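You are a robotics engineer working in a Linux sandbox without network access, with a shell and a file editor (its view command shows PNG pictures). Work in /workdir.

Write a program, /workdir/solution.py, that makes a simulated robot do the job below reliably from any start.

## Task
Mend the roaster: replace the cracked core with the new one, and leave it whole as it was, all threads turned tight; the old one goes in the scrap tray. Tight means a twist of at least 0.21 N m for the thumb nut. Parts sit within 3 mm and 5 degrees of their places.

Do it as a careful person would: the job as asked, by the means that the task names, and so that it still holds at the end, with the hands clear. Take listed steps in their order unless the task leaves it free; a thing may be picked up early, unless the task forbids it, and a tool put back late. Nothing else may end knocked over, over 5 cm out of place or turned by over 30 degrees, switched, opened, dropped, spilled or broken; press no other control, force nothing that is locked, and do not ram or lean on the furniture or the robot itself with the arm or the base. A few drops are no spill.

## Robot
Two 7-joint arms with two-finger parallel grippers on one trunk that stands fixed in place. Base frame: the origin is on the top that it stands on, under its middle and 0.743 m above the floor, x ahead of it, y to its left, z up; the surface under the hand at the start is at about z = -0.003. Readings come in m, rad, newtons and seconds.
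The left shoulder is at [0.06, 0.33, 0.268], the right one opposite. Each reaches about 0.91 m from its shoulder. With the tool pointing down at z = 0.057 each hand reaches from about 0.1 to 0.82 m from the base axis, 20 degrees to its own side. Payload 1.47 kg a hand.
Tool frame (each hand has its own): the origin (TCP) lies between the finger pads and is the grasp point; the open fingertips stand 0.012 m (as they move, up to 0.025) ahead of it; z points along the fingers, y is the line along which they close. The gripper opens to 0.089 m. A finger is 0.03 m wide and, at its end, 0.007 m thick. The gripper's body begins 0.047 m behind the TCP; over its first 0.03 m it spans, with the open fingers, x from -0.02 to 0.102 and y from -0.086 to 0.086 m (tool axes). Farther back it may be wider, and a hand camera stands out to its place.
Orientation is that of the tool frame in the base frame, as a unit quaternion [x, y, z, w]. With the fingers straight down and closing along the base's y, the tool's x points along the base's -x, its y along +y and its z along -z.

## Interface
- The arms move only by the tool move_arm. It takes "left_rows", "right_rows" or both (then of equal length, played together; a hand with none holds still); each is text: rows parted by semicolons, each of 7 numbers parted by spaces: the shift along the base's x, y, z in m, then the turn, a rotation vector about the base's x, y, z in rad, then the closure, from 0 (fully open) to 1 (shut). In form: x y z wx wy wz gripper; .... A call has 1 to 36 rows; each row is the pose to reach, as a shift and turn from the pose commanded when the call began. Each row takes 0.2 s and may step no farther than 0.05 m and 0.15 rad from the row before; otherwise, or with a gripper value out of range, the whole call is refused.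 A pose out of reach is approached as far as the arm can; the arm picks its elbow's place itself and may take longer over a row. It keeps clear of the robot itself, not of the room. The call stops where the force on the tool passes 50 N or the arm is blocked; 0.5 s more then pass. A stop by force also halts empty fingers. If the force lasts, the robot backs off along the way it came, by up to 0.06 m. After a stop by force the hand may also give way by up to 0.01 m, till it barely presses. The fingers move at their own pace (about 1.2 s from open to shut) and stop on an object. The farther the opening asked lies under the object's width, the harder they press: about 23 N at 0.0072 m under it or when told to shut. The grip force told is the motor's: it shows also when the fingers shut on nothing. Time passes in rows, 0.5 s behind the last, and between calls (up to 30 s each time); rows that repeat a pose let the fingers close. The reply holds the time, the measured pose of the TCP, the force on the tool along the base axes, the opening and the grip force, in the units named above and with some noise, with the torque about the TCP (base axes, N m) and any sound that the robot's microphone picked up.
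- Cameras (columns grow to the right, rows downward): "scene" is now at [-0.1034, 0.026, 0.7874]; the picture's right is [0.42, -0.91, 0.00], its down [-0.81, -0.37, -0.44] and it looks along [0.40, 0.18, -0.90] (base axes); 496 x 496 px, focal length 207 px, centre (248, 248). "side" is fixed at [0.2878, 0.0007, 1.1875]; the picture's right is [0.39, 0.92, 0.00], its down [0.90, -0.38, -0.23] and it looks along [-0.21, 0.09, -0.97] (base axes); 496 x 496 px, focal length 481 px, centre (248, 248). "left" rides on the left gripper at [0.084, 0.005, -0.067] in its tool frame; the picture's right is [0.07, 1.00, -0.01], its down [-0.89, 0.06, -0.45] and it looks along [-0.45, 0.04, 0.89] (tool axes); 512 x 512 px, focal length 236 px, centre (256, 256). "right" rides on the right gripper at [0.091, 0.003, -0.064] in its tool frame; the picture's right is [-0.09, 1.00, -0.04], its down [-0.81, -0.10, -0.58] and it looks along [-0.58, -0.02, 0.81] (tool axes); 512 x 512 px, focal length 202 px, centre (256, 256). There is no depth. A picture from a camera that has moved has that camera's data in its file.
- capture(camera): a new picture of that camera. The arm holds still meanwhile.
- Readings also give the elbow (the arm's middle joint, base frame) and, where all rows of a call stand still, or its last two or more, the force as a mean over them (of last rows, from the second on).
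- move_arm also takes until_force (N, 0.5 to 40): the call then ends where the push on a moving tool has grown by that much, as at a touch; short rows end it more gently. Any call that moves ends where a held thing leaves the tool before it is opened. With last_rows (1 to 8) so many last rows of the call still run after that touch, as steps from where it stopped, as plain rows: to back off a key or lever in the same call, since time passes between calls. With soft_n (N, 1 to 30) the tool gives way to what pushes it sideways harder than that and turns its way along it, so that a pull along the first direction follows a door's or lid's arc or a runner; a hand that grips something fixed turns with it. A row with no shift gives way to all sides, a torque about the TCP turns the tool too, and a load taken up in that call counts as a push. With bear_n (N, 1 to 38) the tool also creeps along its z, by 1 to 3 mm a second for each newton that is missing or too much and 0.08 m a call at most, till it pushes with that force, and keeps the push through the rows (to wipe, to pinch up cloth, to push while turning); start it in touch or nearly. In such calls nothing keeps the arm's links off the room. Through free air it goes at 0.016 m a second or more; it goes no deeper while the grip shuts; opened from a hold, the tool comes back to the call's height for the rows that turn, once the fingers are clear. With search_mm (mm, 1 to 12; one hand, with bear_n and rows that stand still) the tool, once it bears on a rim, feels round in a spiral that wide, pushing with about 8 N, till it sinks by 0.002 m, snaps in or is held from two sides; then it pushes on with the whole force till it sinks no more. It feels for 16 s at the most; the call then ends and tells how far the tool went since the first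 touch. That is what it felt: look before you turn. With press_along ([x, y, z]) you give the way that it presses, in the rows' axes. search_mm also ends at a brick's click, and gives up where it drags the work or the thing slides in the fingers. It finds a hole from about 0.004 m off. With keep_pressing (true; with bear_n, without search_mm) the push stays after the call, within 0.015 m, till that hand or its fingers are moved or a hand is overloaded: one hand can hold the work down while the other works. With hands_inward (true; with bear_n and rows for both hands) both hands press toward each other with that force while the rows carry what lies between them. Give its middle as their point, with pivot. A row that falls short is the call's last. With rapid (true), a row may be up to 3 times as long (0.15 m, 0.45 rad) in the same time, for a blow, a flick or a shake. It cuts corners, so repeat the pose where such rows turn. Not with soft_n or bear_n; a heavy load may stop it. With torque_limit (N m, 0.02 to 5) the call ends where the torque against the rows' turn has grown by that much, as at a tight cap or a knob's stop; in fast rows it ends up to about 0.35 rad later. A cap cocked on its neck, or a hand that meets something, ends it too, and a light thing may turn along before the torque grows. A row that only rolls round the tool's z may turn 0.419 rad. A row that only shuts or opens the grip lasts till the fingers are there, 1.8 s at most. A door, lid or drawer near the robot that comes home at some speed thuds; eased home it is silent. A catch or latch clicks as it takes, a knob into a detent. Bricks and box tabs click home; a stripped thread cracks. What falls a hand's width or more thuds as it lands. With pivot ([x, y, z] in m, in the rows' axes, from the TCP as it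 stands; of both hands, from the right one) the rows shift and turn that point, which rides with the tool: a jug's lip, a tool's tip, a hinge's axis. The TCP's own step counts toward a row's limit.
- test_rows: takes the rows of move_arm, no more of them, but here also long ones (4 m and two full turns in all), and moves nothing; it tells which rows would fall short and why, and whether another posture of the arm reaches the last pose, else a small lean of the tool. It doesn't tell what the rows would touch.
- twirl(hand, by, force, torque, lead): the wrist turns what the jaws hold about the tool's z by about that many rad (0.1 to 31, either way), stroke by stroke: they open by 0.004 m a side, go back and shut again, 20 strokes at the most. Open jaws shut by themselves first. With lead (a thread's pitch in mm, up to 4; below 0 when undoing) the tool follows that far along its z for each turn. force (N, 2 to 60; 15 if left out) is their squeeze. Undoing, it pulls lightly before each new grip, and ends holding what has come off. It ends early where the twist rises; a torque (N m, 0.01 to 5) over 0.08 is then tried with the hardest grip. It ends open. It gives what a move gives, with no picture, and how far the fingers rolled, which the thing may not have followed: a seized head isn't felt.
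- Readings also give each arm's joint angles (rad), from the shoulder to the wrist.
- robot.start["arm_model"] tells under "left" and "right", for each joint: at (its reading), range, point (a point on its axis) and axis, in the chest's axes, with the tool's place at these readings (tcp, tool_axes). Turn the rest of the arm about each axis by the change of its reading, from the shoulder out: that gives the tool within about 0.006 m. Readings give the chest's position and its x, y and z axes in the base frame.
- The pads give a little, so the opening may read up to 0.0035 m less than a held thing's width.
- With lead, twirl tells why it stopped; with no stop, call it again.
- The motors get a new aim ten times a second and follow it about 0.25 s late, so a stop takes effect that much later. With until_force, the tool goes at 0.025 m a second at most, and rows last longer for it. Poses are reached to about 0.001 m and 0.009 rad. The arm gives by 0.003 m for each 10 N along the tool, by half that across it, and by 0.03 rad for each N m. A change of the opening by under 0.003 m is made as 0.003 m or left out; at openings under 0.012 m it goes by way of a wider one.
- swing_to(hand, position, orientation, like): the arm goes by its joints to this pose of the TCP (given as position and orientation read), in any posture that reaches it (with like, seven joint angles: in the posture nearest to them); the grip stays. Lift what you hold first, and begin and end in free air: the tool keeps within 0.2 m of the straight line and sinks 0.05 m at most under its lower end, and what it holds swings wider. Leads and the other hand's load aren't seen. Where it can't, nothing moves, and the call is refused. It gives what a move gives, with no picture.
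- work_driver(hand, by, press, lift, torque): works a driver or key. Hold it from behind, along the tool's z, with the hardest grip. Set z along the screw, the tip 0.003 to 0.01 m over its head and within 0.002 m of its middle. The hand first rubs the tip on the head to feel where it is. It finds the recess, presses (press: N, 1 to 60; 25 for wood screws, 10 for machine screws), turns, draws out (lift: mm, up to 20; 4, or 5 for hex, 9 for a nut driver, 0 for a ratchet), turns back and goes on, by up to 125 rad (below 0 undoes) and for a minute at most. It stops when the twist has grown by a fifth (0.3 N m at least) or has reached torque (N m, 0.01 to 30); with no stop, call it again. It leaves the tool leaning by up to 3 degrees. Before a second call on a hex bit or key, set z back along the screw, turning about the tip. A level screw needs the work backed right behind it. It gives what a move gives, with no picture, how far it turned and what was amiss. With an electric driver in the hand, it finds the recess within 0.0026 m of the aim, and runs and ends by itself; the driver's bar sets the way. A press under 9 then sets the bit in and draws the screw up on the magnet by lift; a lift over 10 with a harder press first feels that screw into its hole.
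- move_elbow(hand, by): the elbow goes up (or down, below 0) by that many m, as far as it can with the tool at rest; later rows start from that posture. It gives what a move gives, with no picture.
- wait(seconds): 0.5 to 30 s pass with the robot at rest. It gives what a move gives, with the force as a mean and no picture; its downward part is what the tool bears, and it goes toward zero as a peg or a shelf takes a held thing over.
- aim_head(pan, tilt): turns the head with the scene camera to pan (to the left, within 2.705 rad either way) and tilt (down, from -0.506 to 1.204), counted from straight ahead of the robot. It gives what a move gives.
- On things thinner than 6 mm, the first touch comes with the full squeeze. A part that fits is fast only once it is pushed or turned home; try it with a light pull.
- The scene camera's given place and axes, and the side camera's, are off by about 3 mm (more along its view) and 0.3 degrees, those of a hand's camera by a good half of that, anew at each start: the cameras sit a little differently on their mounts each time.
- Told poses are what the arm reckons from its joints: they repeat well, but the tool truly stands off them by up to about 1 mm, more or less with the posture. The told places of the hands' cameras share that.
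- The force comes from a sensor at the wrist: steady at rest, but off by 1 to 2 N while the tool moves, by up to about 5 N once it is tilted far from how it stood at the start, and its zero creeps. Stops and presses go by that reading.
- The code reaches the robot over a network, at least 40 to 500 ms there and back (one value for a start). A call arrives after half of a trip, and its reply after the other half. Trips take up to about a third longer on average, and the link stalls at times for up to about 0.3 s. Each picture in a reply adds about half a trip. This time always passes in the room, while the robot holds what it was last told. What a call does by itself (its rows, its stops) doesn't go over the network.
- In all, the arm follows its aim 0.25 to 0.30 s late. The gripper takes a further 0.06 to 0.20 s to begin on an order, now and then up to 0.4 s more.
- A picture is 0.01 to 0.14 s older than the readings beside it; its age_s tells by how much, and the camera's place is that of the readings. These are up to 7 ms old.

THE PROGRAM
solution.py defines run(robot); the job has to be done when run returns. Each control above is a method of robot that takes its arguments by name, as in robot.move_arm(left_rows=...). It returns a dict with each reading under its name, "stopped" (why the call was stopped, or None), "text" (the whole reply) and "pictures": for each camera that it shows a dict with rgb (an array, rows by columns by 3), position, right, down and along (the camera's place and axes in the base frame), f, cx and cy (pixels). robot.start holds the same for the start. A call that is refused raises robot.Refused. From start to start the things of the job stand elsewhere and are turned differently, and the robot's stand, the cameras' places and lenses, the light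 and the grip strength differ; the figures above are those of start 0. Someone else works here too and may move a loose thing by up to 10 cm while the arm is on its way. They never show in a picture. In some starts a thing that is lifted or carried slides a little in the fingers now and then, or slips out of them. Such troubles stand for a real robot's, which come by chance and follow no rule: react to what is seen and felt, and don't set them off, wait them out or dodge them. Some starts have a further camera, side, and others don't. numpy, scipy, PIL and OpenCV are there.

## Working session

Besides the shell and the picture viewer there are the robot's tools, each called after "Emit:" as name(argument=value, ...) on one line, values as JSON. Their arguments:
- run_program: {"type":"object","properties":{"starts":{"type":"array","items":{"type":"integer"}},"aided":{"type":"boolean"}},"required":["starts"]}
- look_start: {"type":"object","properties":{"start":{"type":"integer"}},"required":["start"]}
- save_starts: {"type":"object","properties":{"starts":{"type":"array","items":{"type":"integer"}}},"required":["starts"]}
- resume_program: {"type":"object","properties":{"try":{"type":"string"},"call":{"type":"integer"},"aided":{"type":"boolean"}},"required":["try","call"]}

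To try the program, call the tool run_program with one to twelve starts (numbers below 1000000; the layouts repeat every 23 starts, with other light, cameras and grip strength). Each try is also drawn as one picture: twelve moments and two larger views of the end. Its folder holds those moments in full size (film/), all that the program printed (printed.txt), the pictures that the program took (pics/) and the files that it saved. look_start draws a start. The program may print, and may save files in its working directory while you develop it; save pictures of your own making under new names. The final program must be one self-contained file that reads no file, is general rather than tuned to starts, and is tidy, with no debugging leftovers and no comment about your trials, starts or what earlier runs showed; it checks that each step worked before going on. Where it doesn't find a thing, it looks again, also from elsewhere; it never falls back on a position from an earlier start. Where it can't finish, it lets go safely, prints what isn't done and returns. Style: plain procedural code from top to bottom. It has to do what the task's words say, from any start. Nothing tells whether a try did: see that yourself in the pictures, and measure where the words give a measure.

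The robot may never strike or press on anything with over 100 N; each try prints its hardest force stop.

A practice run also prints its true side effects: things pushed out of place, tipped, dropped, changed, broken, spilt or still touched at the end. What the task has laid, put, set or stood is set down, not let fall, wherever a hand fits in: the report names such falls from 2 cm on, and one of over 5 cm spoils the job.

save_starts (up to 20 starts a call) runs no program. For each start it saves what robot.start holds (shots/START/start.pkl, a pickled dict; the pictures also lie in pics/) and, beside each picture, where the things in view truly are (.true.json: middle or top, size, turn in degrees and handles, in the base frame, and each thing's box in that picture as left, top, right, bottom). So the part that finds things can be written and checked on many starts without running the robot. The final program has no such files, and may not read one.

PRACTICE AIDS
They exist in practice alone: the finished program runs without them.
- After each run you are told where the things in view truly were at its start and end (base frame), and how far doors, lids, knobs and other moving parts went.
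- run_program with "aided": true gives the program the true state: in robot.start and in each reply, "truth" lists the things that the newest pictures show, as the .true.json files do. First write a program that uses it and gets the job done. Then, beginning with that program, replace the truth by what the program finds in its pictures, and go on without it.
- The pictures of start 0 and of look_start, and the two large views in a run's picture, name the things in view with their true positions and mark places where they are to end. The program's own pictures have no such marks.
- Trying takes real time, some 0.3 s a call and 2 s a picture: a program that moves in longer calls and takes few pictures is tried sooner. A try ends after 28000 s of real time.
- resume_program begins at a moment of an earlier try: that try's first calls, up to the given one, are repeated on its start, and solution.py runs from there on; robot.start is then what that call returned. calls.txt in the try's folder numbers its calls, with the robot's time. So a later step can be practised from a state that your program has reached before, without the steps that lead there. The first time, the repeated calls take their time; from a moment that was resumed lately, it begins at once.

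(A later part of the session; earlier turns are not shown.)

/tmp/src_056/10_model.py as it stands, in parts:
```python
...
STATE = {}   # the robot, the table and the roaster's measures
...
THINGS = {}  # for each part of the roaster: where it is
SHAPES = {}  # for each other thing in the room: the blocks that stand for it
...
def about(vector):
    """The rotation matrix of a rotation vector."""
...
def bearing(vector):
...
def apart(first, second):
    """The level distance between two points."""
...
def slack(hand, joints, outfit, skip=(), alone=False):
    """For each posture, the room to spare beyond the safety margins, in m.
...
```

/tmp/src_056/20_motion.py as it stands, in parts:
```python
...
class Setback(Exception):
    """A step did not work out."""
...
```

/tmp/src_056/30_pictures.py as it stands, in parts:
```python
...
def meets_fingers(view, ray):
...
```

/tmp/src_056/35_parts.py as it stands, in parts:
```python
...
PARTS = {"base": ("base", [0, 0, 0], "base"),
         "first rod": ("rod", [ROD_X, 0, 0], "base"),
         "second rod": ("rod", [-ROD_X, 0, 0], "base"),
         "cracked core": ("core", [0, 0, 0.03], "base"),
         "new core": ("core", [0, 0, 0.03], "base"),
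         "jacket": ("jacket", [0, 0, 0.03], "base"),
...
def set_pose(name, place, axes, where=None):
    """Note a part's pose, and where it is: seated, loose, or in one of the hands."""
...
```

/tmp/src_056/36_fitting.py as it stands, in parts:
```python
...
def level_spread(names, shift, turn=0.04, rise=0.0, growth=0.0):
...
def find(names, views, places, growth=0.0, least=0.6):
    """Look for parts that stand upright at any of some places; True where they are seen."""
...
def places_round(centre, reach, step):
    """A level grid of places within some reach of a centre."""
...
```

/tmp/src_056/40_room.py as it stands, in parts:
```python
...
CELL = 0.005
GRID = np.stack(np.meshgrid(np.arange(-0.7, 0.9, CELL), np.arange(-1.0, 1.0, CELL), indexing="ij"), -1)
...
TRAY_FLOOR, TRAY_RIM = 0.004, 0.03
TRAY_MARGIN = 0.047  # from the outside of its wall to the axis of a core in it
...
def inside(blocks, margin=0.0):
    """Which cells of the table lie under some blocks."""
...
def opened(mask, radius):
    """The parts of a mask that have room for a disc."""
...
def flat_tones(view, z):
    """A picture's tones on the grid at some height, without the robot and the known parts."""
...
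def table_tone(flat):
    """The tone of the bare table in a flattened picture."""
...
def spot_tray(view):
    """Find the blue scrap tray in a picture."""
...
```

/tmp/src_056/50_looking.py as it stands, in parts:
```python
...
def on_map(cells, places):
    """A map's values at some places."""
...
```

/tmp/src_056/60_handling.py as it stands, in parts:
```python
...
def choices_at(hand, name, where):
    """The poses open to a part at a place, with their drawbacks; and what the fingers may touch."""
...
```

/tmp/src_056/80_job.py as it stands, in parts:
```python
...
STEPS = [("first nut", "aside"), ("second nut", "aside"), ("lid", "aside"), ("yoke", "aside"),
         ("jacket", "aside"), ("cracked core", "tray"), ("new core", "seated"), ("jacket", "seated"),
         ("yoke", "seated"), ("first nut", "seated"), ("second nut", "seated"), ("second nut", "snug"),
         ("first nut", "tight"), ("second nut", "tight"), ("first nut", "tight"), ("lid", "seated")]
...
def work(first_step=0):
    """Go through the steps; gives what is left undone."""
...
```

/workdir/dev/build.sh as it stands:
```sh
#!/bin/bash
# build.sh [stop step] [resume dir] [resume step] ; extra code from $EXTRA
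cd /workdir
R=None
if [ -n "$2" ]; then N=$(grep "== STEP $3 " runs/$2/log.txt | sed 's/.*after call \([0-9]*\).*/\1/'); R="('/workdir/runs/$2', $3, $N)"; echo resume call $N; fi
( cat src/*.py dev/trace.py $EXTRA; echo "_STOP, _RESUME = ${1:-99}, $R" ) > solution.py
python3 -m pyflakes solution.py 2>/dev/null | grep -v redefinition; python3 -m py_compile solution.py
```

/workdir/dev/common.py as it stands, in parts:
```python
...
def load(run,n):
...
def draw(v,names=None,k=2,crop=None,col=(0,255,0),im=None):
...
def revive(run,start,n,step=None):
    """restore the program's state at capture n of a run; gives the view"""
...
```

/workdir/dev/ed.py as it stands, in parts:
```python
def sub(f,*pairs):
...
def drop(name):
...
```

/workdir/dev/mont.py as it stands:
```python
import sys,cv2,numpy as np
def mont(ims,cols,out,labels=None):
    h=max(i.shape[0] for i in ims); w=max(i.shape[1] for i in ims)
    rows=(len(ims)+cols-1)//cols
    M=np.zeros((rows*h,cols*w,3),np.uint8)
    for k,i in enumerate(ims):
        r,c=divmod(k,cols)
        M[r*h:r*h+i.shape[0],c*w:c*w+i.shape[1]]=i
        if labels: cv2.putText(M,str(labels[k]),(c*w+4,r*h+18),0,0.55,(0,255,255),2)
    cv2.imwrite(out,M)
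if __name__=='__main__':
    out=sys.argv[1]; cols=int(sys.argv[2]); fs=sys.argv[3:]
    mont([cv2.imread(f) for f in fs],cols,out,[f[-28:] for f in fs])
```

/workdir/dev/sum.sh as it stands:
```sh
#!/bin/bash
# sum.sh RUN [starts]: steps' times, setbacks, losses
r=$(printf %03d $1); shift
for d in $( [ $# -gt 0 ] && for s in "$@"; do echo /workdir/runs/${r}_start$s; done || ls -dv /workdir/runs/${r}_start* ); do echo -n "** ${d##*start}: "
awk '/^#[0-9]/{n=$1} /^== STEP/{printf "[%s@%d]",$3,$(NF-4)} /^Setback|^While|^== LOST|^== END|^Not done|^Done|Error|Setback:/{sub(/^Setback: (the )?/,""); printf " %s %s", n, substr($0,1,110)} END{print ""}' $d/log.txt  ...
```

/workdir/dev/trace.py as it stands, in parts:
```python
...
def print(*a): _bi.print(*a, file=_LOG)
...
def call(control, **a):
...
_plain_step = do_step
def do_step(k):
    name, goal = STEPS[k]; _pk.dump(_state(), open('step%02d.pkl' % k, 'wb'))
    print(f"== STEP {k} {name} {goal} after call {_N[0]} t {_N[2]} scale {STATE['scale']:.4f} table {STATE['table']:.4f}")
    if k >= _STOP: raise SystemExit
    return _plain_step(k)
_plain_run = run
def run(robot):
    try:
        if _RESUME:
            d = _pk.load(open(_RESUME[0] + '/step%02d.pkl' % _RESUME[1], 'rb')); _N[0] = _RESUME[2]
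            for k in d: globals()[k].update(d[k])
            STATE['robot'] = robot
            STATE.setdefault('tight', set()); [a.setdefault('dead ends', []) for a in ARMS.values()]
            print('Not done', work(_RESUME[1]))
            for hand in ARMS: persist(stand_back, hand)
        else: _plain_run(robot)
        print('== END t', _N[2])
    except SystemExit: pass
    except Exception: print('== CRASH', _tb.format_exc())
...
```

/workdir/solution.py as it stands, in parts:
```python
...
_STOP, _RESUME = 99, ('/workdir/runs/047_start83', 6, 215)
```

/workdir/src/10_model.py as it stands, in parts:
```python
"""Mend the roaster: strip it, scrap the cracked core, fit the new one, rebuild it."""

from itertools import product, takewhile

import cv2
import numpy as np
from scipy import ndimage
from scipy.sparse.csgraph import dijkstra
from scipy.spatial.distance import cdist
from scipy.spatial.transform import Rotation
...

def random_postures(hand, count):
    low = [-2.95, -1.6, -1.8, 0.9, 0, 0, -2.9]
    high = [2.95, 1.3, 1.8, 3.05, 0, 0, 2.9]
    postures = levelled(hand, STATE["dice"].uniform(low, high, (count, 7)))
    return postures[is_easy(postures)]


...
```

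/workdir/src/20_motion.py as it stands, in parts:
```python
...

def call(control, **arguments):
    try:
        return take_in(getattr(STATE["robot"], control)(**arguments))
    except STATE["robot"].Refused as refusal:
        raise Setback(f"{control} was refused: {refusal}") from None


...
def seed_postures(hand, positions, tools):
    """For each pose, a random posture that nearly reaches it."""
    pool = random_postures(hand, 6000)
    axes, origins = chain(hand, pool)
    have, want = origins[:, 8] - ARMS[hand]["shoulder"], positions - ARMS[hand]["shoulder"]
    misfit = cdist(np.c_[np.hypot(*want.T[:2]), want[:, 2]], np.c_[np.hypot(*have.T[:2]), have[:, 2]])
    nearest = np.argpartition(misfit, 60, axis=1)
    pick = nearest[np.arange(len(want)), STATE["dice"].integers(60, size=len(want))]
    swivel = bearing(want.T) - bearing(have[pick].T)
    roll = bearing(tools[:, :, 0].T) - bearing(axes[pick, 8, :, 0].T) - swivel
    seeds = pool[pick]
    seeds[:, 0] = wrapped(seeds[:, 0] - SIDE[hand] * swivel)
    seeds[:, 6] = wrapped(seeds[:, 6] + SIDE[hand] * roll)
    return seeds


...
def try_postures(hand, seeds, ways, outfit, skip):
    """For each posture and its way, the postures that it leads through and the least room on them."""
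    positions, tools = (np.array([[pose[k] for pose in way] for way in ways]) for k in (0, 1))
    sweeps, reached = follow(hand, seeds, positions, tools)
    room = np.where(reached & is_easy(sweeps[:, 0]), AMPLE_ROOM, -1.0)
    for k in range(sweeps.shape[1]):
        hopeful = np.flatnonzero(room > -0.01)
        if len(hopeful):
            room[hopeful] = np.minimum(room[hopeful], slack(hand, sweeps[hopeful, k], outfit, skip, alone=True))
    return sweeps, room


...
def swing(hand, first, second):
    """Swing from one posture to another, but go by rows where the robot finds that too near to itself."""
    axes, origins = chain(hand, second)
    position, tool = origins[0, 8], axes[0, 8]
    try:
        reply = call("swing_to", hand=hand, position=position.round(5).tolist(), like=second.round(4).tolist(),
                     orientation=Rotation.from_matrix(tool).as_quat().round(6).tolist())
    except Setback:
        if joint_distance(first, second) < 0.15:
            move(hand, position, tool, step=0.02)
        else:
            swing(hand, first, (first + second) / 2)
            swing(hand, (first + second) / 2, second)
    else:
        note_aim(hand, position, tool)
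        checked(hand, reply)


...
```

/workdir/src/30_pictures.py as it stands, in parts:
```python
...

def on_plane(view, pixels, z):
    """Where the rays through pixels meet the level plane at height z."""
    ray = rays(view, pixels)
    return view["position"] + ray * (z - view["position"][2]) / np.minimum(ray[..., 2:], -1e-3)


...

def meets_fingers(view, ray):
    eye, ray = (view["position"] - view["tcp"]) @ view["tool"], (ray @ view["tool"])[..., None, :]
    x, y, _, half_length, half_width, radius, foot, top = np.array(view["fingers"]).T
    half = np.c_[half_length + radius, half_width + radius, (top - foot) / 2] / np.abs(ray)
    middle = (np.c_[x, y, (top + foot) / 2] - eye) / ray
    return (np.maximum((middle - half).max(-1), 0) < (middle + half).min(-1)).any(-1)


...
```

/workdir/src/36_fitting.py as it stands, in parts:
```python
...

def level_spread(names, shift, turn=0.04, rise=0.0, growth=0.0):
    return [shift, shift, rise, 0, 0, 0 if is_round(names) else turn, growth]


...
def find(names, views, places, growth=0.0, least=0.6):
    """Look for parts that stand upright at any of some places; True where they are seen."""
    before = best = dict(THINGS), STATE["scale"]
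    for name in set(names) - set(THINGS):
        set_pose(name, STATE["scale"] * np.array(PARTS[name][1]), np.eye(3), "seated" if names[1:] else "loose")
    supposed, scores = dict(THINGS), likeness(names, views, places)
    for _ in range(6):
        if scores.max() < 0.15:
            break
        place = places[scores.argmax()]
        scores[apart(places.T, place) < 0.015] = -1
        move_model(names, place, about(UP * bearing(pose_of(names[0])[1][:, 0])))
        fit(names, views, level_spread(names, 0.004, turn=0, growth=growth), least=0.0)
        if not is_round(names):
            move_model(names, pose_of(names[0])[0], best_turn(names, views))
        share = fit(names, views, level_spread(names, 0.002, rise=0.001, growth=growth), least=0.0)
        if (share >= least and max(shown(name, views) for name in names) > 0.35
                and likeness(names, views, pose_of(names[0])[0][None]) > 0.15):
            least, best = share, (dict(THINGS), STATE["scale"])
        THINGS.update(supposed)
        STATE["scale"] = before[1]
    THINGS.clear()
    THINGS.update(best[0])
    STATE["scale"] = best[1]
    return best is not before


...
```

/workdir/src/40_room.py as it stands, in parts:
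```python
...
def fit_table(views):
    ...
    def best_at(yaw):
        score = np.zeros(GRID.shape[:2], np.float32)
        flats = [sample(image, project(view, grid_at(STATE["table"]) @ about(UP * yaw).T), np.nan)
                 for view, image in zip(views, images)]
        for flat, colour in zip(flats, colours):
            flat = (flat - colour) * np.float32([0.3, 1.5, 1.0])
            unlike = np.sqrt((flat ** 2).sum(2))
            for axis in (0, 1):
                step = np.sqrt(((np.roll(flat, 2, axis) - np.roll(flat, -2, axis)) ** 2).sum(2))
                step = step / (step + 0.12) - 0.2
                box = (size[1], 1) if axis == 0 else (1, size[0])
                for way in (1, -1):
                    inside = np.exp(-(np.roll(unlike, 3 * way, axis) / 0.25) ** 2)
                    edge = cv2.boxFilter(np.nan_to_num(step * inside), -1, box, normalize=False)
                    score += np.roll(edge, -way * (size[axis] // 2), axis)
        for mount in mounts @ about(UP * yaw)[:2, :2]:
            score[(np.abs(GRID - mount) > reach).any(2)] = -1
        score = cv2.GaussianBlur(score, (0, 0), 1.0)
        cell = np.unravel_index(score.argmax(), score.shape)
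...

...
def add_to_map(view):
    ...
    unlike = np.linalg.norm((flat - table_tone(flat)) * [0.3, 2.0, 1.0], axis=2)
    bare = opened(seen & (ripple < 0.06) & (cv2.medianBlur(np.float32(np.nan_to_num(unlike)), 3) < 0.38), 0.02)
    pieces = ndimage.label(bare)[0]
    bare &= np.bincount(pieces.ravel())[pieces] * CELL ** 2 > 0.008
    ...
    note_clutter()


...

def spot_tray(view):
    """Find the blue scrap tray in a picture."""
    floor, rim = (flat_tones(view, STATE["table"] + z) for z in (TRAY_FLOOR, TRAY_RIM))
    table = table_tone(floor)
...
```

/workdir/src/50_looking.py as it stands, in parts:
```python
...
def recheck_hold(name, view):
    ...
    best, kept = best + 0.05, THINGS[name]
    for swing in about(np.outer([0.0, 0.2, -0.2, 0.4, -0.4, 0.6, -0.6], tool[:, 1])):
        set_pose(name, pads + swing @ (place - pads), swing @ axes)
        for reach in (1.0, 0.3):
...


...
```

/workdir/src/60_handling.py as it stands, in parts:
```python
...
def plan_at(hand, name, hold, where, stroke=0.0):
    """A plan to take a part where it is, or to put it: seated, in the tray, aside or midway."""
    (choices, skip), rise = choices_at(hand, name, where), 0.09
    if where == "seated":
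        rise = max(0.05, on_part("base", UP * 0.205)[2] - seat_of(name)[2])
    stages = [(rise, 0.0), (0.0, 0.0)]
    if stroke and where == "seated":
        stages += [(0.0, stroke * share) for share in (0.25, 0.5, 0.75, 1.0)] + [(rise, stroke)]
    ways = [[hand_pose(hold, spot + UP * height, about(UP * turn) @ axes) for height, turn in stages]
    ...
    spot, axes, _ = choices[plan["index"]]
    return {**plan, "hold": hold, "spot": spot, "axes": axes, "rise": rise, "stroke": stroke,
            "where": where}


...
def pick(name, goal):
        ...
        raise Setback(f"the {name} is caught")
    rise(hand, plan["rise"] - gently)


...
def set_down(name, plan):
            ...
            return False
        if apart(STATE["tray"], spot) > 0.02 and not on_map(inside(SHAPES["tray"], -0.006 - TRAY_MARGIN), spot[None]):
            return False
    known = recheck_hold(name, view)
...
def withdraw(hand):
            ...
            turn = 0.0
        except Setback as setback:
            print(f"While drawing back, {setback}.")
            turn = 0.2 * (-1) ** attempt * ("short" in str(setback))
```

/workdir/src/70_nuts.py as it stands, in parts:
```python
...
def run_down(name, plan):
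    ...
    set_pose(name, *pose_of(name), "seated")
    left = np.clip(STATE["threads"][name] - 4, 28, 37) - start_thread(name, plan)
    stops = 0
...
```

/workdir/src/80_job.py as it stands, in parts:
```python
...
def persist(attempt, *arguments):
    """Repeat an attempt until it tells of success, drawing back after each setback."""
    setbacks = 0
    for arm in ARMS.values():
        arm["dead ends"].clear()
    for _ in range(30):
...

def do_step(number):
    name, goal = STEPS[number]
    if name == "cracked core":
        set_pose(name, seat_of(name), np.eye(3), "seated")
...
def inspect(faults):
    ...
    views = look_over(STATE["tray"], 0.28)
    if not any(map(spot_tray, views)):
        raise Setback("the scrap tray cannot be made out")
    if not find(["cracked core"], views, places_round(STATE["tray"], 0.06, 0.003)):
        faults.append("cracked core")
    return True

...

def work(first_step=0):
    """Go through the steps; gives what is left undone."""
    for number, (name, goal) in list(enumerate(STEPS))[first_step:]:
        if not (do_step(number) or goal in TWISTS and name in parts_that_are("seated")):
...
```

```bash
cd /workdir && cat > /tmp/e.py <<'EOF'
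exec(open('/workdir/dev/ed.py').read())
drop('on_plane')
sub('10','from scipy.sparse.csgraph import dijkstra\n','',
'"""Mend the roaster: strip it, scrap the cracked core, fit the new one, rebuild it."""',
'''"""Mend the roaster: strip it, scrap the cracked core, fit the new one, rebuild it.

The head and the hands' cameras map the table and find the parts, by laying
models of them on the edges in the pictures. Each grip and each swing is planned
against that map. Each step is checked by eye or by feel; after a setback the
hands draw back and the step is taken up again from how things then stand.
"""''',
'def random_postures(hand, count):\n','def random_postures(hand, count):\n    """Up to so many easy postures with the fingers down."""\n')
sub('20','''    pick = nearest[np.arange(len(want)), STATE["dice"].integers(60, size=len(want))]
    swivel = bearing(want.T) - bearing(have[pick].T)
    roll = bearing(tools[:, :, 0].T) - bearing(axes[pick, 8, :, 0].T) - swivel
    seeds = pool[pick]
''','''    drawn = nearest[np.arange(len(want)), STATE["dice"].integers(60, size=len(want))]
    swivel = bearing(want.T) - bearing(have[drawn].T)
    roll = bearing(tools[:, :, 0].T) - bearing(axes[drawn, 8, :, 0].T) - swivel
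    seeds = pool[drawn]
''','''            room[hopeful] = np.minimum(room[hopeful], slack(hand, sweeps[hopeful, k], outfit, skip, alone=True))
''','''            here = slack(hand, sweeps[hopeful, k], outfit, skip, alone=True)
            room[hopeful] = np.minimum(room[hopeful], here)
''','''        reply = call("swing_to", hand=hand, position=position.round(5).tolist(), like=second.round(4).tolist(),
                     orientation=Rotation.from_matrix(tool).as_quat().round(6).tolist())
''','''        reply = call("swing_to", hand=hand, position=position.round(5).tolist(),
                     orientation=Rotation.from_matrix(tool).as_quat().round(6).tolist(),
                     like=second.round(4).tolist())
''','def call(control, **arguments):\n','def call(control, **arguments):\n    """Use one of the robot\'s controls; a refusal counts as a setback."""\n')
sub('30','def meets_fingers(view, ray):\n','def meets_fingers(view, ray):\n    """Which rays from a hand\'s camera meet its own fingers."""\n')
sub('36','''def level_spread(names, shift, turn=0.04, rise=0.0, growth=0.0):
    return [shift, shift, rise,''','''def level_spread(names, shift, turn=0.04, lift=0.0, growth=0.0):
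    return [shift, shift, lift,''','rise=0.001','lift=0.001',
'''        set_pose(name, STATE["scale"] * np.array(PARTS[name][1]), np.eye(3), "seated" if names[1:] else "loose")
''','''        place = STATE["scale"] * np.array(PARTS[name][1])
        set_pose(name, place, np.eye(3), "seated" if names[1:] else "loose")
''')
sub('70','rise=0.001','lift=0.001','STATE["threads"][name] - 4','STATE["threads"].get(name, 0.0) - 4')
sub('40','''                    inside = np.exp(''','''                    bare = np.exp(''','step * inside','step * bare',
'''    bare = opened(seen & (ripple < 0.06) & (cv2.medianBlur(np.float32(np.nan_to_num(unlike)), 3) < 0.38), 0.02)
''','''    alike = cv2.medianBlur(np.float32(np.nan_to_num(unlike)), 3) < 0.38
    bare = opened(seen & (ripple < 0.06) & alike, 0.02)
''')
sub('50','''    for swing in about(''','''    for sway in about(''','pads + swing @ (place - pads), swing @ axes','pads + sway @ (place - pads), sway @ axes')
sub('60','''    (choices, skip), rise = choices_at(hand, name, where), 0.09
    if where == "seated":
        rise = max(''','''    (choices, skip), lift = choices_at(hand, name, where), 0.09
    if where == "seated":
        lift = max(''','[(rise, 0.0), (0.0, 0.0)]','[(lift, 0.0), (0.0, 0.0)]','[(rise, stroke)]','[(lift, stroke)]','"rise": rise','"lift": lift','plan["rise"]','plan["lift"]',
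'''        if apart(STATE["tray"], spot) > 0.02 and not on_map(inside(SHAPES["tray"], -0.006 - TRAY_MARGIN), spot[None]):
''','''        floor = inside(SHAPES["tray"], -0.006 - TRAY_MARGIN)
        if apart(STATE["tray"], spot) > 0.02 and not on_map(floor, spot[None]):
''')
sub('80','''def work(first_step=0):
    """Go through the steps; gives what is left undone."""
    for number, (name, goal) in list(enumerate(STEPS))[first_step:]:''','''def work():
    """Go through the steps; gives what is left undone."""
    for number, (name, goal) in enumerate(STEPS):''',
'def do_step(number):\n','def do_step(number):\n    """Bring one part to its goal; the cracked core enters the model once it is laid bare."""\n',
'''    """Repeat an attempt until it tells of success, drawing back after each setback."""''',
'''    """Repeat an attempt until it tells of success, drawing back after each setback.

    A picture or a plan with nothing in it to reckon with counts as a setback, too.
    """''',
'''        except Setback as setback:
            print(f"Setback: {setback}.")''','''        except (Setback, ValueError, cv2.error) as setback:
            print(f"Setback: {setback}.")''',
'def run(robot):\n','def run(robot):\n    """Do the job, stand back, and tell how it went."""\n')
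sub('/workdir/dev/trace.py',"print('Not done', work(_RESUME[1]))","print('Not done', work())","def do_step(k):\n","def do_step(k):\n    if _RESUME and k < _RESUME[1]: return True\n")
EOF
python3 /tmp/e.py && python3 dev/lint.py; grep -n 'rise"\]\|rise=' src/*.py dev/*.py | head; dev/build.sh; cat dev/s.sh; cat dev/endstat.py
```

```text
unused top ['run']
no doc ['close_on', 'let_go']
['back', 'bare', 'clutter', 'dice', 'last seen', 'mapped', 'plan', 'robot', 'scale', 'seen', 'table', 'threads', 'tight', 'top', 'tray']
dev/t_nutres.py:11:        share=fit([name],[v],level_spread([name],0.001,rise=0.001)); R.append(residuals(name,v)[:,0])
#!/bin/bash
W=${W:-900} /workdir/dev/sum.sh "$@" | sed 's/\(\[[0-9]*@[0-9]*\]\)\+\(\[[0-9]*@[0-9]*\]\)/\2/g; s/#[0-9]* [a-z]* arm was stopped[^#]*held thing left[^#]*//g; s/: the roaster is mended. #[0-9]* == END//'
"""offsets (mm) and tilts of the parts against their start places on the base, from the truth of aided runs"""
import sys,glob,pickle,re,json,numpy as np
def things(files):
    T={}
    for f in files:
        tr=pickle.load(open(f,'rb')).get('truth',[]); now={}
        for t in tr:
            if 'centre' in t: now.setdefault(t['name'],[]).append(t)
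            if len(v)>=len(T.get(k,[])): T[k]=v
    return T
def local(T,t):
    b=T['roaster base'][0]; a=np.radians(b['yaw']); d=np.subtract(t['centre'],b['centre'])
    return np.array([d[0]*np.cos(a)+d[1]*np.sin(a),-d[0]*np.sin(a)+d[1]*np.cos(a),d[2]])*1000
for d in sum((sorted(glob.glob(f'/workdir/runs/{int(r):03d}_*')) for r in sys.argv[1:]),[]):
    if 'Done:' not in open(d+'/log.txt').read(): continue
    fs=sorted(glob.glob(d+'/c*.pkl'),key=lambda f:int(re.findall(r'c(\d+)\.pkl',f)[0]))
    A,B=things(fs[:3]),things(fs[-4:]); o=d.split('/')[-1]
    for n,ref in (('new core','roaster jacket'),('roaster jacket',)*2,('clamp yoke',)*2,('roaster lid',)*2):
        if n in B:
            e=local(B,B[n][0])-local(A,A[ref][0]); o+=f" | {n.split()[1]} {np.hypot(*e[:2]):.1f} z{e[2]*(n==ref):.1f} t{B[n][0]['tilt']}"
    print(o)
```

Emit:
run_program(starts=[101])

```text
start 101: the program ran to its end; ended at 1013 s after 701 calls; force stops 0; side effects: none; picture: runs/057_start101/film.png
truly, at the start (base frame, m): roaster base middle [0.15, -0.15, 0.087], turned -73.0 degrees; new core middle [0.042, 0.188, 0.058], turned -93.0 degrees; roaster jacket middle [0.156, -0.148, 0.107], turned -73.0 degrees; clamp yoke middle [0.156, -0.148, 0.162], turned -73.0 degrees; roaster lid middle [0.156, -0.148, 0.198], turned -73.0 degrees; thumb nut middle [0.134, -0.078, 0.175], turned -73.0 degrees; thumb nut middle [0.178, -0.218, 0.175], turned -73.0 degrees; scrap tray top [0.235, -0.477, 0.0], turned -96.0 degrees; leaflet middle [0.443, -0.205, 0.13], turned -89.0 degrees
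truly, at the end (base frame, m): roaster base middle [0.15, -0.15, 0.087], turned -73.0 degrees; new core middle [0.156, -0.148, 0.087], turned 121.0 degrees; roaster jacket middle [0.155, -0.148, 0.107], turned -6.0 degrees; clamp yoke middle [0.156, -0.148, 0.162], turned -73.0 degrees; roaster lid middle [0.155, -0.147, 0.198], turned -28.0 degrees; thumb nut middle [0.134, -0.078, 0.175], turned 74.0 degrees; thumb nut middle [0.178, -0.218, 0.175], turned 24.0 degrees; cracked core middle [0.238, -0.457, 0.062], turned -60.0 degrees; scrap tray top [0.235, -0.477, 0.0], turned -96.0 degrees; scrap tray middle [0.235, -0.477, 0.012], turned -96.0 degrees
```

View /workdir/runs/057_start101/film.png

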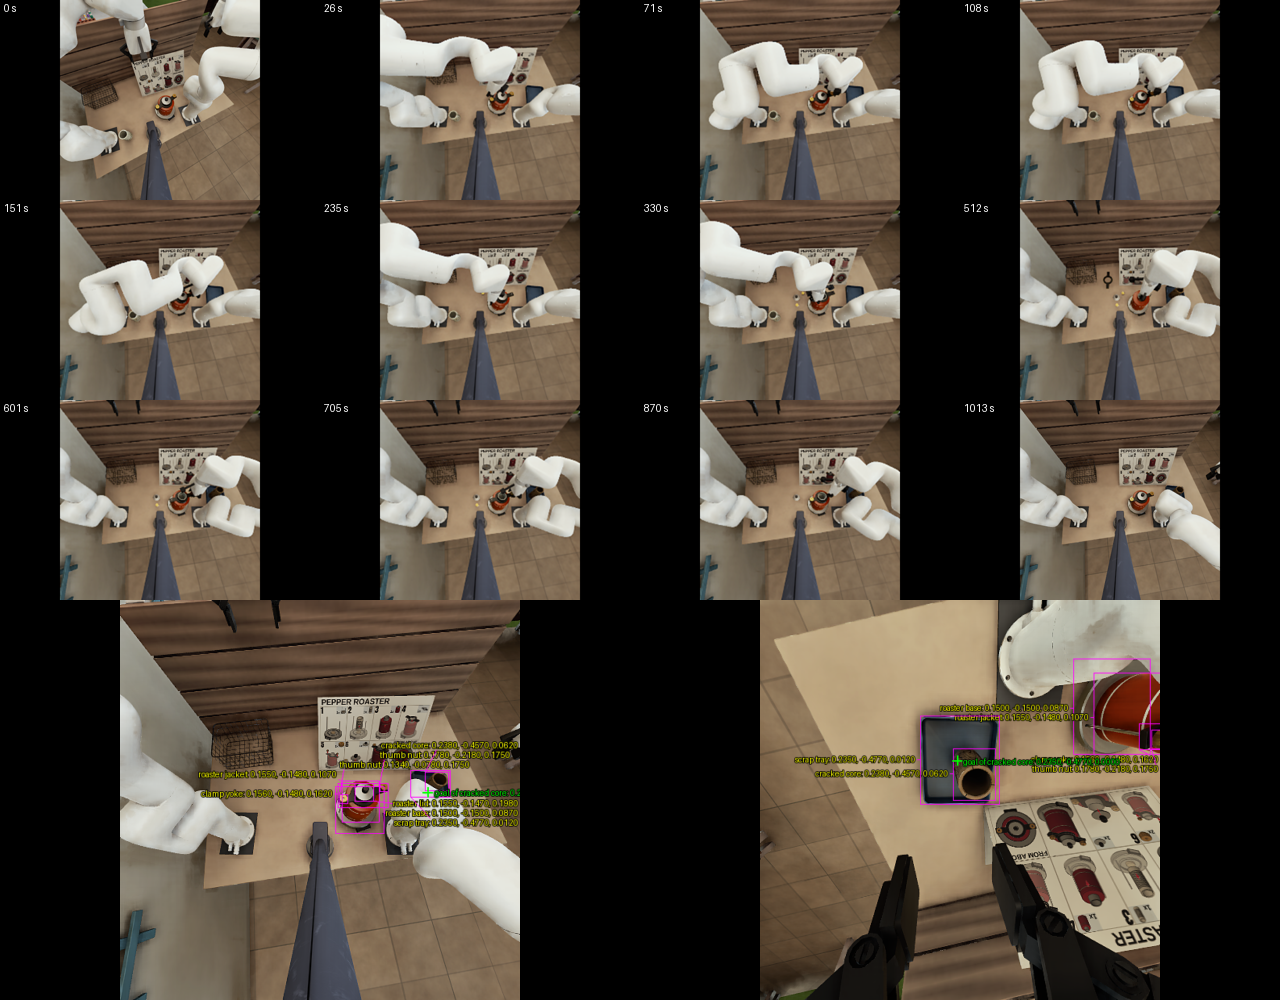

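```bash
cd /workdir && dev/s.sh 57; python3 dev/nipstat.py 57
```

```text
** 101: [15@947] #683 scrap tray cannot be made out. #691 scrap tray cannot be made out. #701 Done t 1013.3
Traceback (most recent call last):
  File "/workdir/dev/nipstat.py", line 19, in <module>
    o+=f' moved {1000*np.hypot(*(b[-1]-b[0])[:2]):.0f}/{b[-1,2]-b[0,2]:.0f} endF {np.mean(ends):.1f} |'
                                 ~^^^^
IndexError: index -1 is out of bounds for axis 0 with size 0
```

```bash
cd /workdir && cat dev/common.py | cut -c1-180; ls runs/057_start101 | grep -E 'c(68|69|70)'; grep -n "twist" runs/057_start101/log.txt | tail -22 | tr '\n' ' '; cat > /tmp/t.py <<'EOF'
exec(open('/workdir/dev/common.py').read())
ims=[];lab=[]
for a in sys.argv[1:]:
    r,s,n=map(int,a.split(':')); 
    d=pickle.load(open(sorted(glob.glob(f'/workdir/runs/{r:03d}_start{s}/step*.pkl'))[-1],'rb')); STATE.update(d['STATE'])
    v=revive(r,s,n); STATE.update(d['STATE'])
    floor, rim = (flat_tones(v, STATE["table"] + z) for z in (TRAY_FLOOR, TRAY_RIM))
    table = table_tone(floor)
    blueness = np.minimum(*((flat - 0.35 * table) @ [0.0, -1.0, 1.0] for flat in (floor, rim)))
    m=inside(SHAPES['tray'],-0.015)
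    print(a,spot_tray(v),table.round(2),np.nanpercentile(blueness[m],[10,30,50,70,90]).round(2),np.nanpercentile(floor[m][:,0]-table[0],[10,30,50,70,90]).round(2), np.isfinite(blueness[m]).mean().round(2))
    ims.append(cv2.resize(draw(v,k=1),(380,380))); lab.append(a)
mont(ims,4,'/workdir/pics/m.png',lab)
EOF
python3 /tmp/t.py $(ls runs/057_start101 | grep -E 'c(68[0-3]|689|69[01]|69[7-9]|70)' | sed 's/c\([0-9]*\).pkl/57:101:\1/')
```

```text
import sys,glob,pickle,json,time
sys.path.insert(0,'/workdir/dev')
from mont import mont
for f in sorted(glob.glob('/workdir/src/*.py')): exec(compile(open(f).read(),f,'exec'))
np.set_printoptions(precision=4,suppress=True,linewidth=200)
def fake(d):
    STATE.update(table=-0.005,dice=np.random.default_rng(0))
    for h in SIDE:
        ARMS[h]=dict(shoulder=np.array([.06,.33*SIDE[h],.268]),joints=np.array(d[h+'_joint angles']),gap=d[h+'_finger_gap'],load=np.zeros((0,4)),eye=np.array([.087,0,-.066]),range=
def poly(im,view,P,col=(0,255,0),k=1,closed=True,th=1):
    uv=project(view,np.array(P)); 
    cv2.polylines(im,[np.round(((uv+.5)*k-.5)*16).astype(np.int32)],closed,col,th,cv2.LINE_AA,4)
def load(run,n):
    r=glob.glob('/workdir/runs/'+(run if isinstance(run,str) else '%03d_*'%run))[0]
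    d=pickle.load(open(f'{r}/c{int(n):03d}.pkl','rb'))
    (c,p),=d['pictures'].items(); p['rgb']=cv2.imdecode(p['rgb'],1); d['camera']=c; d['picture']=p
    return d
def truth(n):
    T={}
    for m in (n%23,n%23+23):
      for f in sorted(glob.glob(f'/workdir/shots/{m}/pics/*.true.json')):
        for t in json.load(open(f))['things']:
            if 'centre' in t or t['name'] not in T: T[t['name']]=t
    z0=T['roaster base']['foot_top_z'][0]; T['z0']=z0; T['s']=(T['roaster lid']['foot_top_z'][1]-z0)/.22; T['c']=at_height(T['roaster jacket']['centre'],z0); T['yaw']=np.radians(T[
    return T
def shot(n): return pickle.load(open(f'/workdir/shots/{n}/start.pkl','rb'))
def boot(n):
    class R: start=shot(n)
    begin(R); return R.start
def oldview(run,n):
    """view from an early run (no saved arm state)"""
    r=glob.glob('/workdir/runs/'+(run if isinstance(run,str) else '%03d_*'%run))[0]
    st=int(r.split('start')[-1]); d=load(run,n); h=d['camera']; p=d['picture']; S=shot(st); p0=S['pictures'][h]
    A=lambda p:np.array([p[k] for k in('right','down','along')]).T
    t0=Rotation.from_quat(S[h+'_orientation']).as_matrix(); tool=Rotation.from_matrix(A(p)@A(p0).T@t0).as_matrix(); eye=(p0['position']-np.array(S[h+'_position']))@t0
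    gap=.0887; q=np.array(S[h+'_joint angles'])
    import re
    for l in open((glob.glob(r+'/log.txt')+[r+'/printed.txt'])[0]):
        m=re.match(r'#(\d+) \S+ \S+ '+h+r'.* g([\d.]+)/',l)
        if m and int(m[1])<n:
            gap=float(m[2]); mq=re.search(r' q\[(.*?)\]',l)
            if mq: q=np.array(eval('['+mq[1]+']'))
    ARMS[h].update(tool=tool,position=p['position']-tool@eye,gap=gap); ARMS[h]['joints']=solve_joints(h,q,ARMS[h]['position'],tool,30)[0][0]
    v=as_view(h,p); v['truth']=d['truth']; return v
def whole(T,names=None):
    STATE['scale']=T['s']; STATE['table']=T['z0']; ax=about(UP*T['yaw'])
    for n in names or list(PARTS)[:-1]: set_pose(n,T['c']+T['s']*ax@PARTS[n][1],ax,'seated')
def draw(v,names=None,k=2,crop=None,col=(0,255,0),im=None):
    if im is None:
        im=np.clip(v['smooth'],0,255).astype(np.uint8)[...,::-1].copy()
        m=np.isnan(v['tones'][...,0]).astype(np.uint8); im[(m-cv2.erode(m,np.ones((3,3))))>0]=(255,0,255)
        im=cv2.resize(im,None,fx=k,fy=k,interpolation=cv2.INTER_CUBIC)
    P=[project(v,outline(n,v)[:,:3]) for n in (list(THINGS) if names is None else names)]
    P=(np.vstack(P)+.5)*k-.5 if P else np.zeros((0,2))
    for p in P: cv2.circle(im,tuple(np.round(p*16).astype(int).tolist()),20,col,-1,cv2.LINE_AA,4)
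    if crop and len(P):
        c=np.clip((P.min(0)+P.max(0))/2,crop/2,im.shape[0]-crop/2).astype(int); im=im[c[1]-crop//2:c[1]+crop//2,c[0]-crop//2:c[0]+crop//2]
    return im
TN={'base':'roaster base','cracked core':'cracked core','new core':'new core','jacket':'roaster jacket','yoke':'clamp yoke','lid':'roaster lid'}
def from_truth(tr,T):
    THINGS.clear(); nuts=['first nut','second nut']
    for t in tr:
        n=[k for k in TN if TN[k]==t['name']] or ([nuts.pop(0)] if t['name']=='thumb nut' else [])
        if n and 'centre' in t:
            p=at_height(t['centre'],t['foot_top_z'][0]) if n[0]!='base' else T['c']
            set_pose(n[0],p,about(UP*np.radians(t['yaw'])),'seated')
def residuals(name,v):
    K=kind_of(name); out=[]; E,W=K['edges'],K['walls']
    for e,w in [([e],[]) for e in E]+[([np.zeros((0,6))],[w]) for w in W]:
        K['edges'],K['walls']=e,w
        try: R=outline(name,v)
        except Exception: R=[]
        K['edges'],K['walls']=E,W
        if len(R)<3: out.append((np.nan,np.nan)); continue
        u=project(v,R[:,:3]); n=project(v,R[:,:3]+1e-3*R[:,3:])-u; n=n[:,::-1]*[1,-1]/np.linalg.norm(n,axis=1,keepdims=True)
        n*=np.sign(((u-u.mean(0))*n).sum(1))[:,None] if w else -1
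        o,f=nearest_edges(v,u,n,3); mm=((R[:,:3]-v['position'])@v['axes'][:,2])/v['f']*1000
        out.append((np.median((o*mm)[f]) if f.any() else np.nan,f.mean()))
    return np.array(out)
def revive(run,start,n,step=None):
    """restore the program's state at capture n of a run; gives the view"""
    r='%03d_start%d'%(run,start); boot(start if start<46 else start%23)
    ss=[int(l.split()[2]) for l in open(f'/workdir/runs/{r}/log.txt') if l.startswith('== STEP') and int(l.split('after call ')[1].split()[0])<=n]
    if ss or step is not None:
        d=pickle.load(open(f'/workdir/runs/{r}/step%02d.pkl'%(ss[-1] if step is None else step),'rb'))
        for k in d: globals()[k].update(d[k])
    if step is not None: return
    d=load(r,n); THINGS.clear(); THINGS.update(d['THINGS']); ARMS.update(d['ARMS']); SHAPES.update(d['SHAPES']); STATE.update(scale=d['scale'],table=d['table'])
    v=as_view(d['camera'],d['picture']); v['truth']=d.get('truth'); return v
def plan_map(title='',k=2,extra=()):
    im=np.zeros(GRID.shape[:2]+(3,),np.uint8)+40
    im[STATE['top']]=(120,120,120); im[STATE['seen']&STATE['top']]=(150,150,220); im[STATE['bare']]=(235,235,235); im[STATE['clutter']<0]=(60,60,200)
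    for n,c in (('walls',(0,60,100)),('feet',(0,0,0)),('tray',(200,120,0))): 
        if n in SHAPES: im[inside(SHAPES[n])]=c
    for n,t in THINGS.items():
        if t['where'] not in ARMS: im[inside(t['blocks'])]=(0,150,0)
    im=cv2.resize(im[::-1,::-1],None,fx=k,fy=k,interpolation=cv2.INTER_NEAREST)
    px=lambda p:(int((GRID.shape[1]-.5-(p[1]-GRID[0,0,1])/CELL)*k),int((GRID.shape[0]-.5-(p[0]-GRID[0,0,0])/CELL)*k))
    for n in THINGS:
        if 'rod' not in n and THINGS[n]['where']=='loose': cv2.putText(im,n[0]+n.split()[-1][:1],px(pose_of(n)[0]),0,.5,(0,0,255),1,cv2.LINE_AA)
    for n,p,r in extra: cv2.circle(im,px(p),int(r/CELL*k),(255,0,255),1,cv2.LINE_AA); cv2.putText(im,n[0],px(p),0,.45,(160,0,160),1,cv2.LINE_AA)
    c=px(SHAPES['table'][0][:2]); w,h=int(.7/CELL*k),int(.5/CELL*k)
    im=im[max(c[1]-h,0):c[1]+h,max(c[0]-w,0):c[0]+w].copy(); im=cv2.copyMakeBorder(im,0,2*h-im.shape[0],0,2*w-im.shape[1],0)
    cv2.putText(im,str(title),(4,16),0,.6,(0,255,255),1,cv2.LINE_AA); return im
def tile(ims,cols,name='/workdir/pics/m.png'):
    ims=list(ims)+[ims[0]*0]*(-len(ims)%cols); cv2.imwrite(name,np.vstack([np.hstack(ims[i:i+cols]) for i in range(0,len(ims),cols)]))
c681.pkl
c683.pkl
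c685.pkl
c687.pkl
c689.pkl
c691.pkl
c693.pkl
c695.pkl
c698.pkl
c700.pkl
887:   twist 0.22 889:   twist 0.14 891:   twist 0.14 893:   twist 0.11 895:   twist 0.04 897:   twist 0.20 899:   twist 0.31 901:   twist 0.37 922:   twist 0.21 924:   twist 0.31 926:   twist 0.41 928:   twist 0.31 930:   twist 0.29 932:   twist 0.22 934:   twist 0.18 936:   twist 0.16 938:   twist 0.15 940:   twist 0.11 942:   twist 0.04 944:   twist 0.19 946:   twist 0.30 948:   twist 0.41 57:101:681 False [ 4.99  0.15 -0.32] [0.11 0.34 0.42 0.49 0.53] [-1.29 -1.09 -0.98 -0.91 -0.66] 0.54
57:101:683 False [ 5.01  0.14 -0.32] [0.2  0.28 0.33 0.37 0.42] [-1.29 -0.93 -0.84 -0.77 -0.68] 0.45
57:101:689 False [ 5.01  0.14 -0.32] [0.03 0.41 0.45 0.49 0.52] [-1.34 -1.14 -1.05 -0.96 -0.84] 0.63
57:101:691 False [ 5.    0.14 -0.32] [0.16 0.34 0.41 0.47 0.52] [-1.28 -1.06 -0.95 -0.88 -0.69] 0.54
57:101:698 True [ 5.07  0.15 -0.32] [0.16 0.35 0.41 0.46 0.52] [-1.46 -1.12 -0.97 -0.89 -0.65] 0.5
57:101:700 False [ 5.09  0.15 -0.32] [0.21 0.25 0.29 0.33 0.41] [-1.14 -0.82 -0.73 -0.65 -0.56] 0.48
```

View /workdir/pics/m.png

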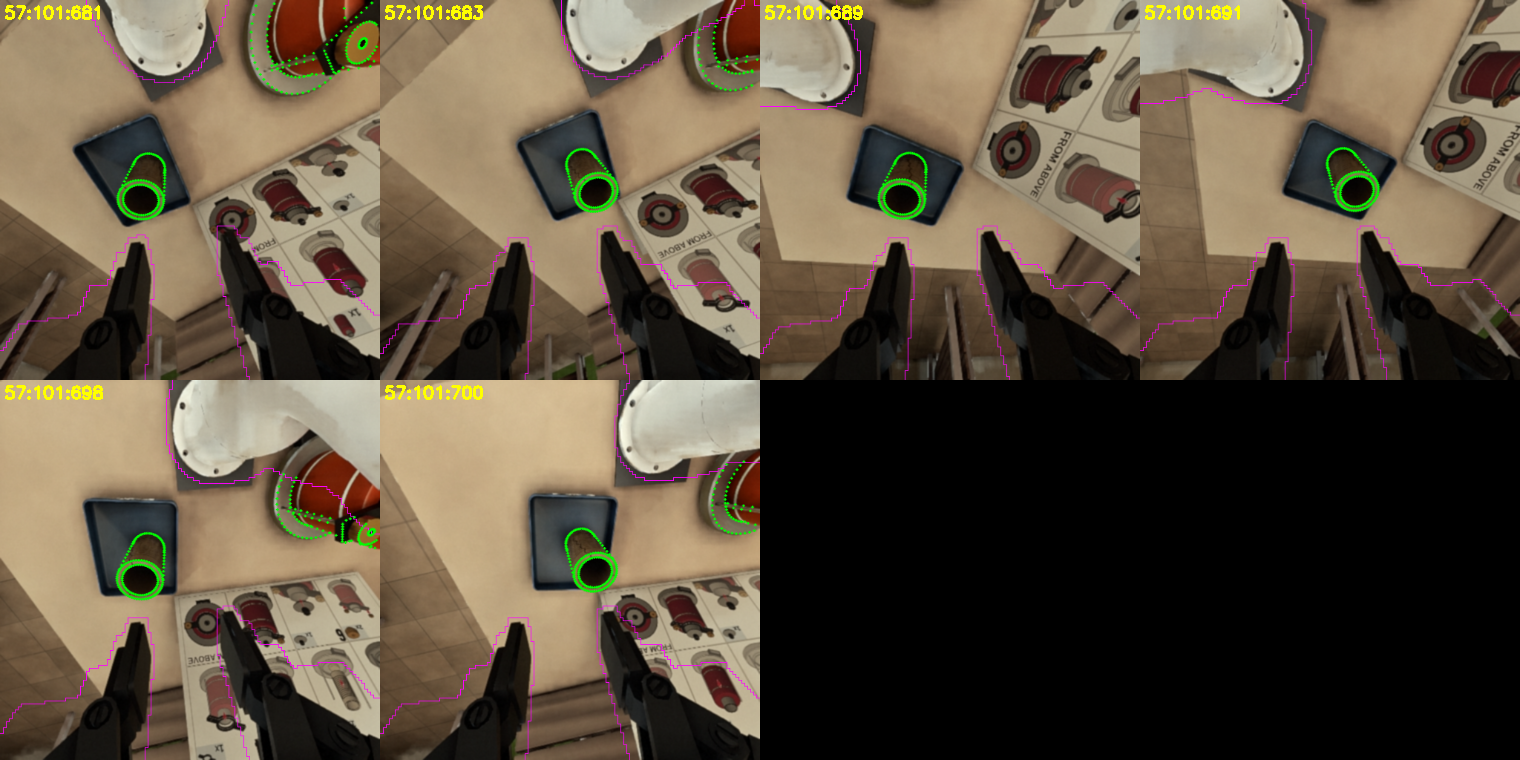

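```bash
cd /workdir && cat > /tmp/t.py <<'EOF'
exec(open('/workdir/dev/common.py').read())
for a in sys.argv[1:]:
    r,s,n=map(int,a.split(':')); v=revive(r,s,n)
    floor, rim = (flat_tones(v, STATE["table"] + z) for z in (TRAY_FLOOR, TRAY_RIM))
    table = table_tone(floor); o=a
    for f in (np.minimum,np.fmin):
        blueness = f(*((flat - 0.35 * table) @ [0.0, -1.0, 1.0] for flat in (floor, rim)))
        blue = (blueness > 0.24) & (floor[..., 0] > table[0] - 1.5) & STATE["top"]
        pieces = ndimage.label(opened(blue, 0.008))[0]
        for piece in 1 + np.argsort(-np.bincount(pieces.ravel())[1:])[:1]:
            cells = GRID[pieces == piece].astype(np.float32)
            middle, size, turn = cv2.minAreaRect(cells)
            o+=f' | {np.round(middle,3)} {np.round(size,3)} {len(cells)*CELL**2/np.prod(size):.2f}'
    print(o)
EOF
python3 /tmp/t.py 57:101:{681,683,689,691,698,700}
```

```text
57:101:681 | [ 0.188 -0.462] [0.115 0.075] 0.77 | [ 0.193 -0.461] [0.117 0.085] 0.73
57:101:683 | [ 0.185 -0.455] [0.1  0.07] 0.78 | [ 0.188 -0.455] [0.1   0.075] 0.79
57:101:689 | [ 0.179 -0.459] [0.11  0.055] 0.84 | [ 0.195 -0.46 ] [0.108 0.083] 0.62
57:101:691 | [ 0.186 -0.479] [0.078 0.154] 0.63 | [ 0.189 -0.477] [0.082 0.15 ] 0.64
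57:101:698 | [ 0.222 -0.48 ] [0.14  0.145] 0.41 | [ 0.222 -0.48 ] [0.14  0.145] 0.43
57:101:700 | [ 0.184 -0.462] [0.08  0.115] 0.59 | [ 0.184 -0.462] [0.08  0.115] 0.64
```

```bash
cd /workdir && cat > /tmp/e.py <<'EOF'
exec(open('/workdir/dev/ed.py').read())
sub('40','''def spot_tray(view):
    """Find the blue scrap tray in a picture."""
''','''def tray_cells(view):
    """The cells where a picture shows the blue of the scrap tray."""
''','''    blue = (blueness > 0.24) & (floor[..., 0] > table[0] - 1.5) & STATE["top"]
    pieces = ndimage.label(opened(blue, 0.008))[0]
''','''    return (blueness > 0.24) & (floor[..., 0] > table[0] - 1.5) & STATE["top"]


def spot_tray(view):
    """Find the scrap tray in a picture."""
    pieces = ndimage.label(opened(tray_cells(view), 0.008))[0]
''')
sub('80','''    if not any(map(spot_tray, views)):
        raise Setback("the scrap tray cannot be made out")
    if not find(["cracked core"], views, places_round(STATE["tray"], 0.06, 0.003)):
        faults.append("cracked core")
''','''    if not (views and find(["cracked core"], views, places_round(STATE["tray"], 0.12, 0.003))):
        raise Setback("the cracked core is nowhere to be seen")
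    round_core = inside(THINGS["cracked core"]["blocks"], 0.02)
    if max(tray_cells(view)[round_core].mean() for view in views) < 0.12:
        faults.append("cracked core")
''')
EOF
python3 /tmp/e.py; cat > /tmp/t.py <<'EOF'
exec(open('/workdir/dev/common.py').read())
import re
for d in sorted(glob.glob('/workdir/runs/04[5678]_*')+glob.glob('/workdir/runs/057_*')):
    if 'Done:' not in open(d+'/log.txt').read(): continue
    r,s=map(int,re.findall(r'(\d+)_start(\d+)',d)[0])
    ns=sorted(int(re.findall(r'c(\d+)\.pkl',f)[0]) for f in glob.glob(d+'/c*.pkl'))[-2:]
    vs=[revive(r,s,n) for n in ns]
    ok=find(["cracked core"], vs, places_round(STATE["tray"], 0.12, 0.003))
    rc = inside(THINGS["cracked core"]["blocks"], 0.02)
    print(s,ok,[round(tray_cells(v)[rc].mean(),2) for v in vs],end='; ')
EOF
python3 /tmp/t.py | sed 's/np.float64//g'
```

```text
56 True [(0.22), (0.19)]; 70 True [(0.26), (0.24)]; 75 True [(0.24), (0.22)]; 77 True [(0.24), (0.21)]; 80 True [(0.23), (0.2)]; 81 True [(0.22), (0.18)]; 83 True [(0.22), (0.17)]; 88 True [(0.26), (0.22)]; 74 True [(0.23), (0.24)]; 82 True [(0.14), (0.09)]; 101 True [(0.18), (0.13)]; 
```

```bash
cd /workdir && sed -i 's/for view in views) < 0.12:/for view in views) < 0.08:/' src/80_job.py && dev/build.sh
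```

```text
(no output)
```

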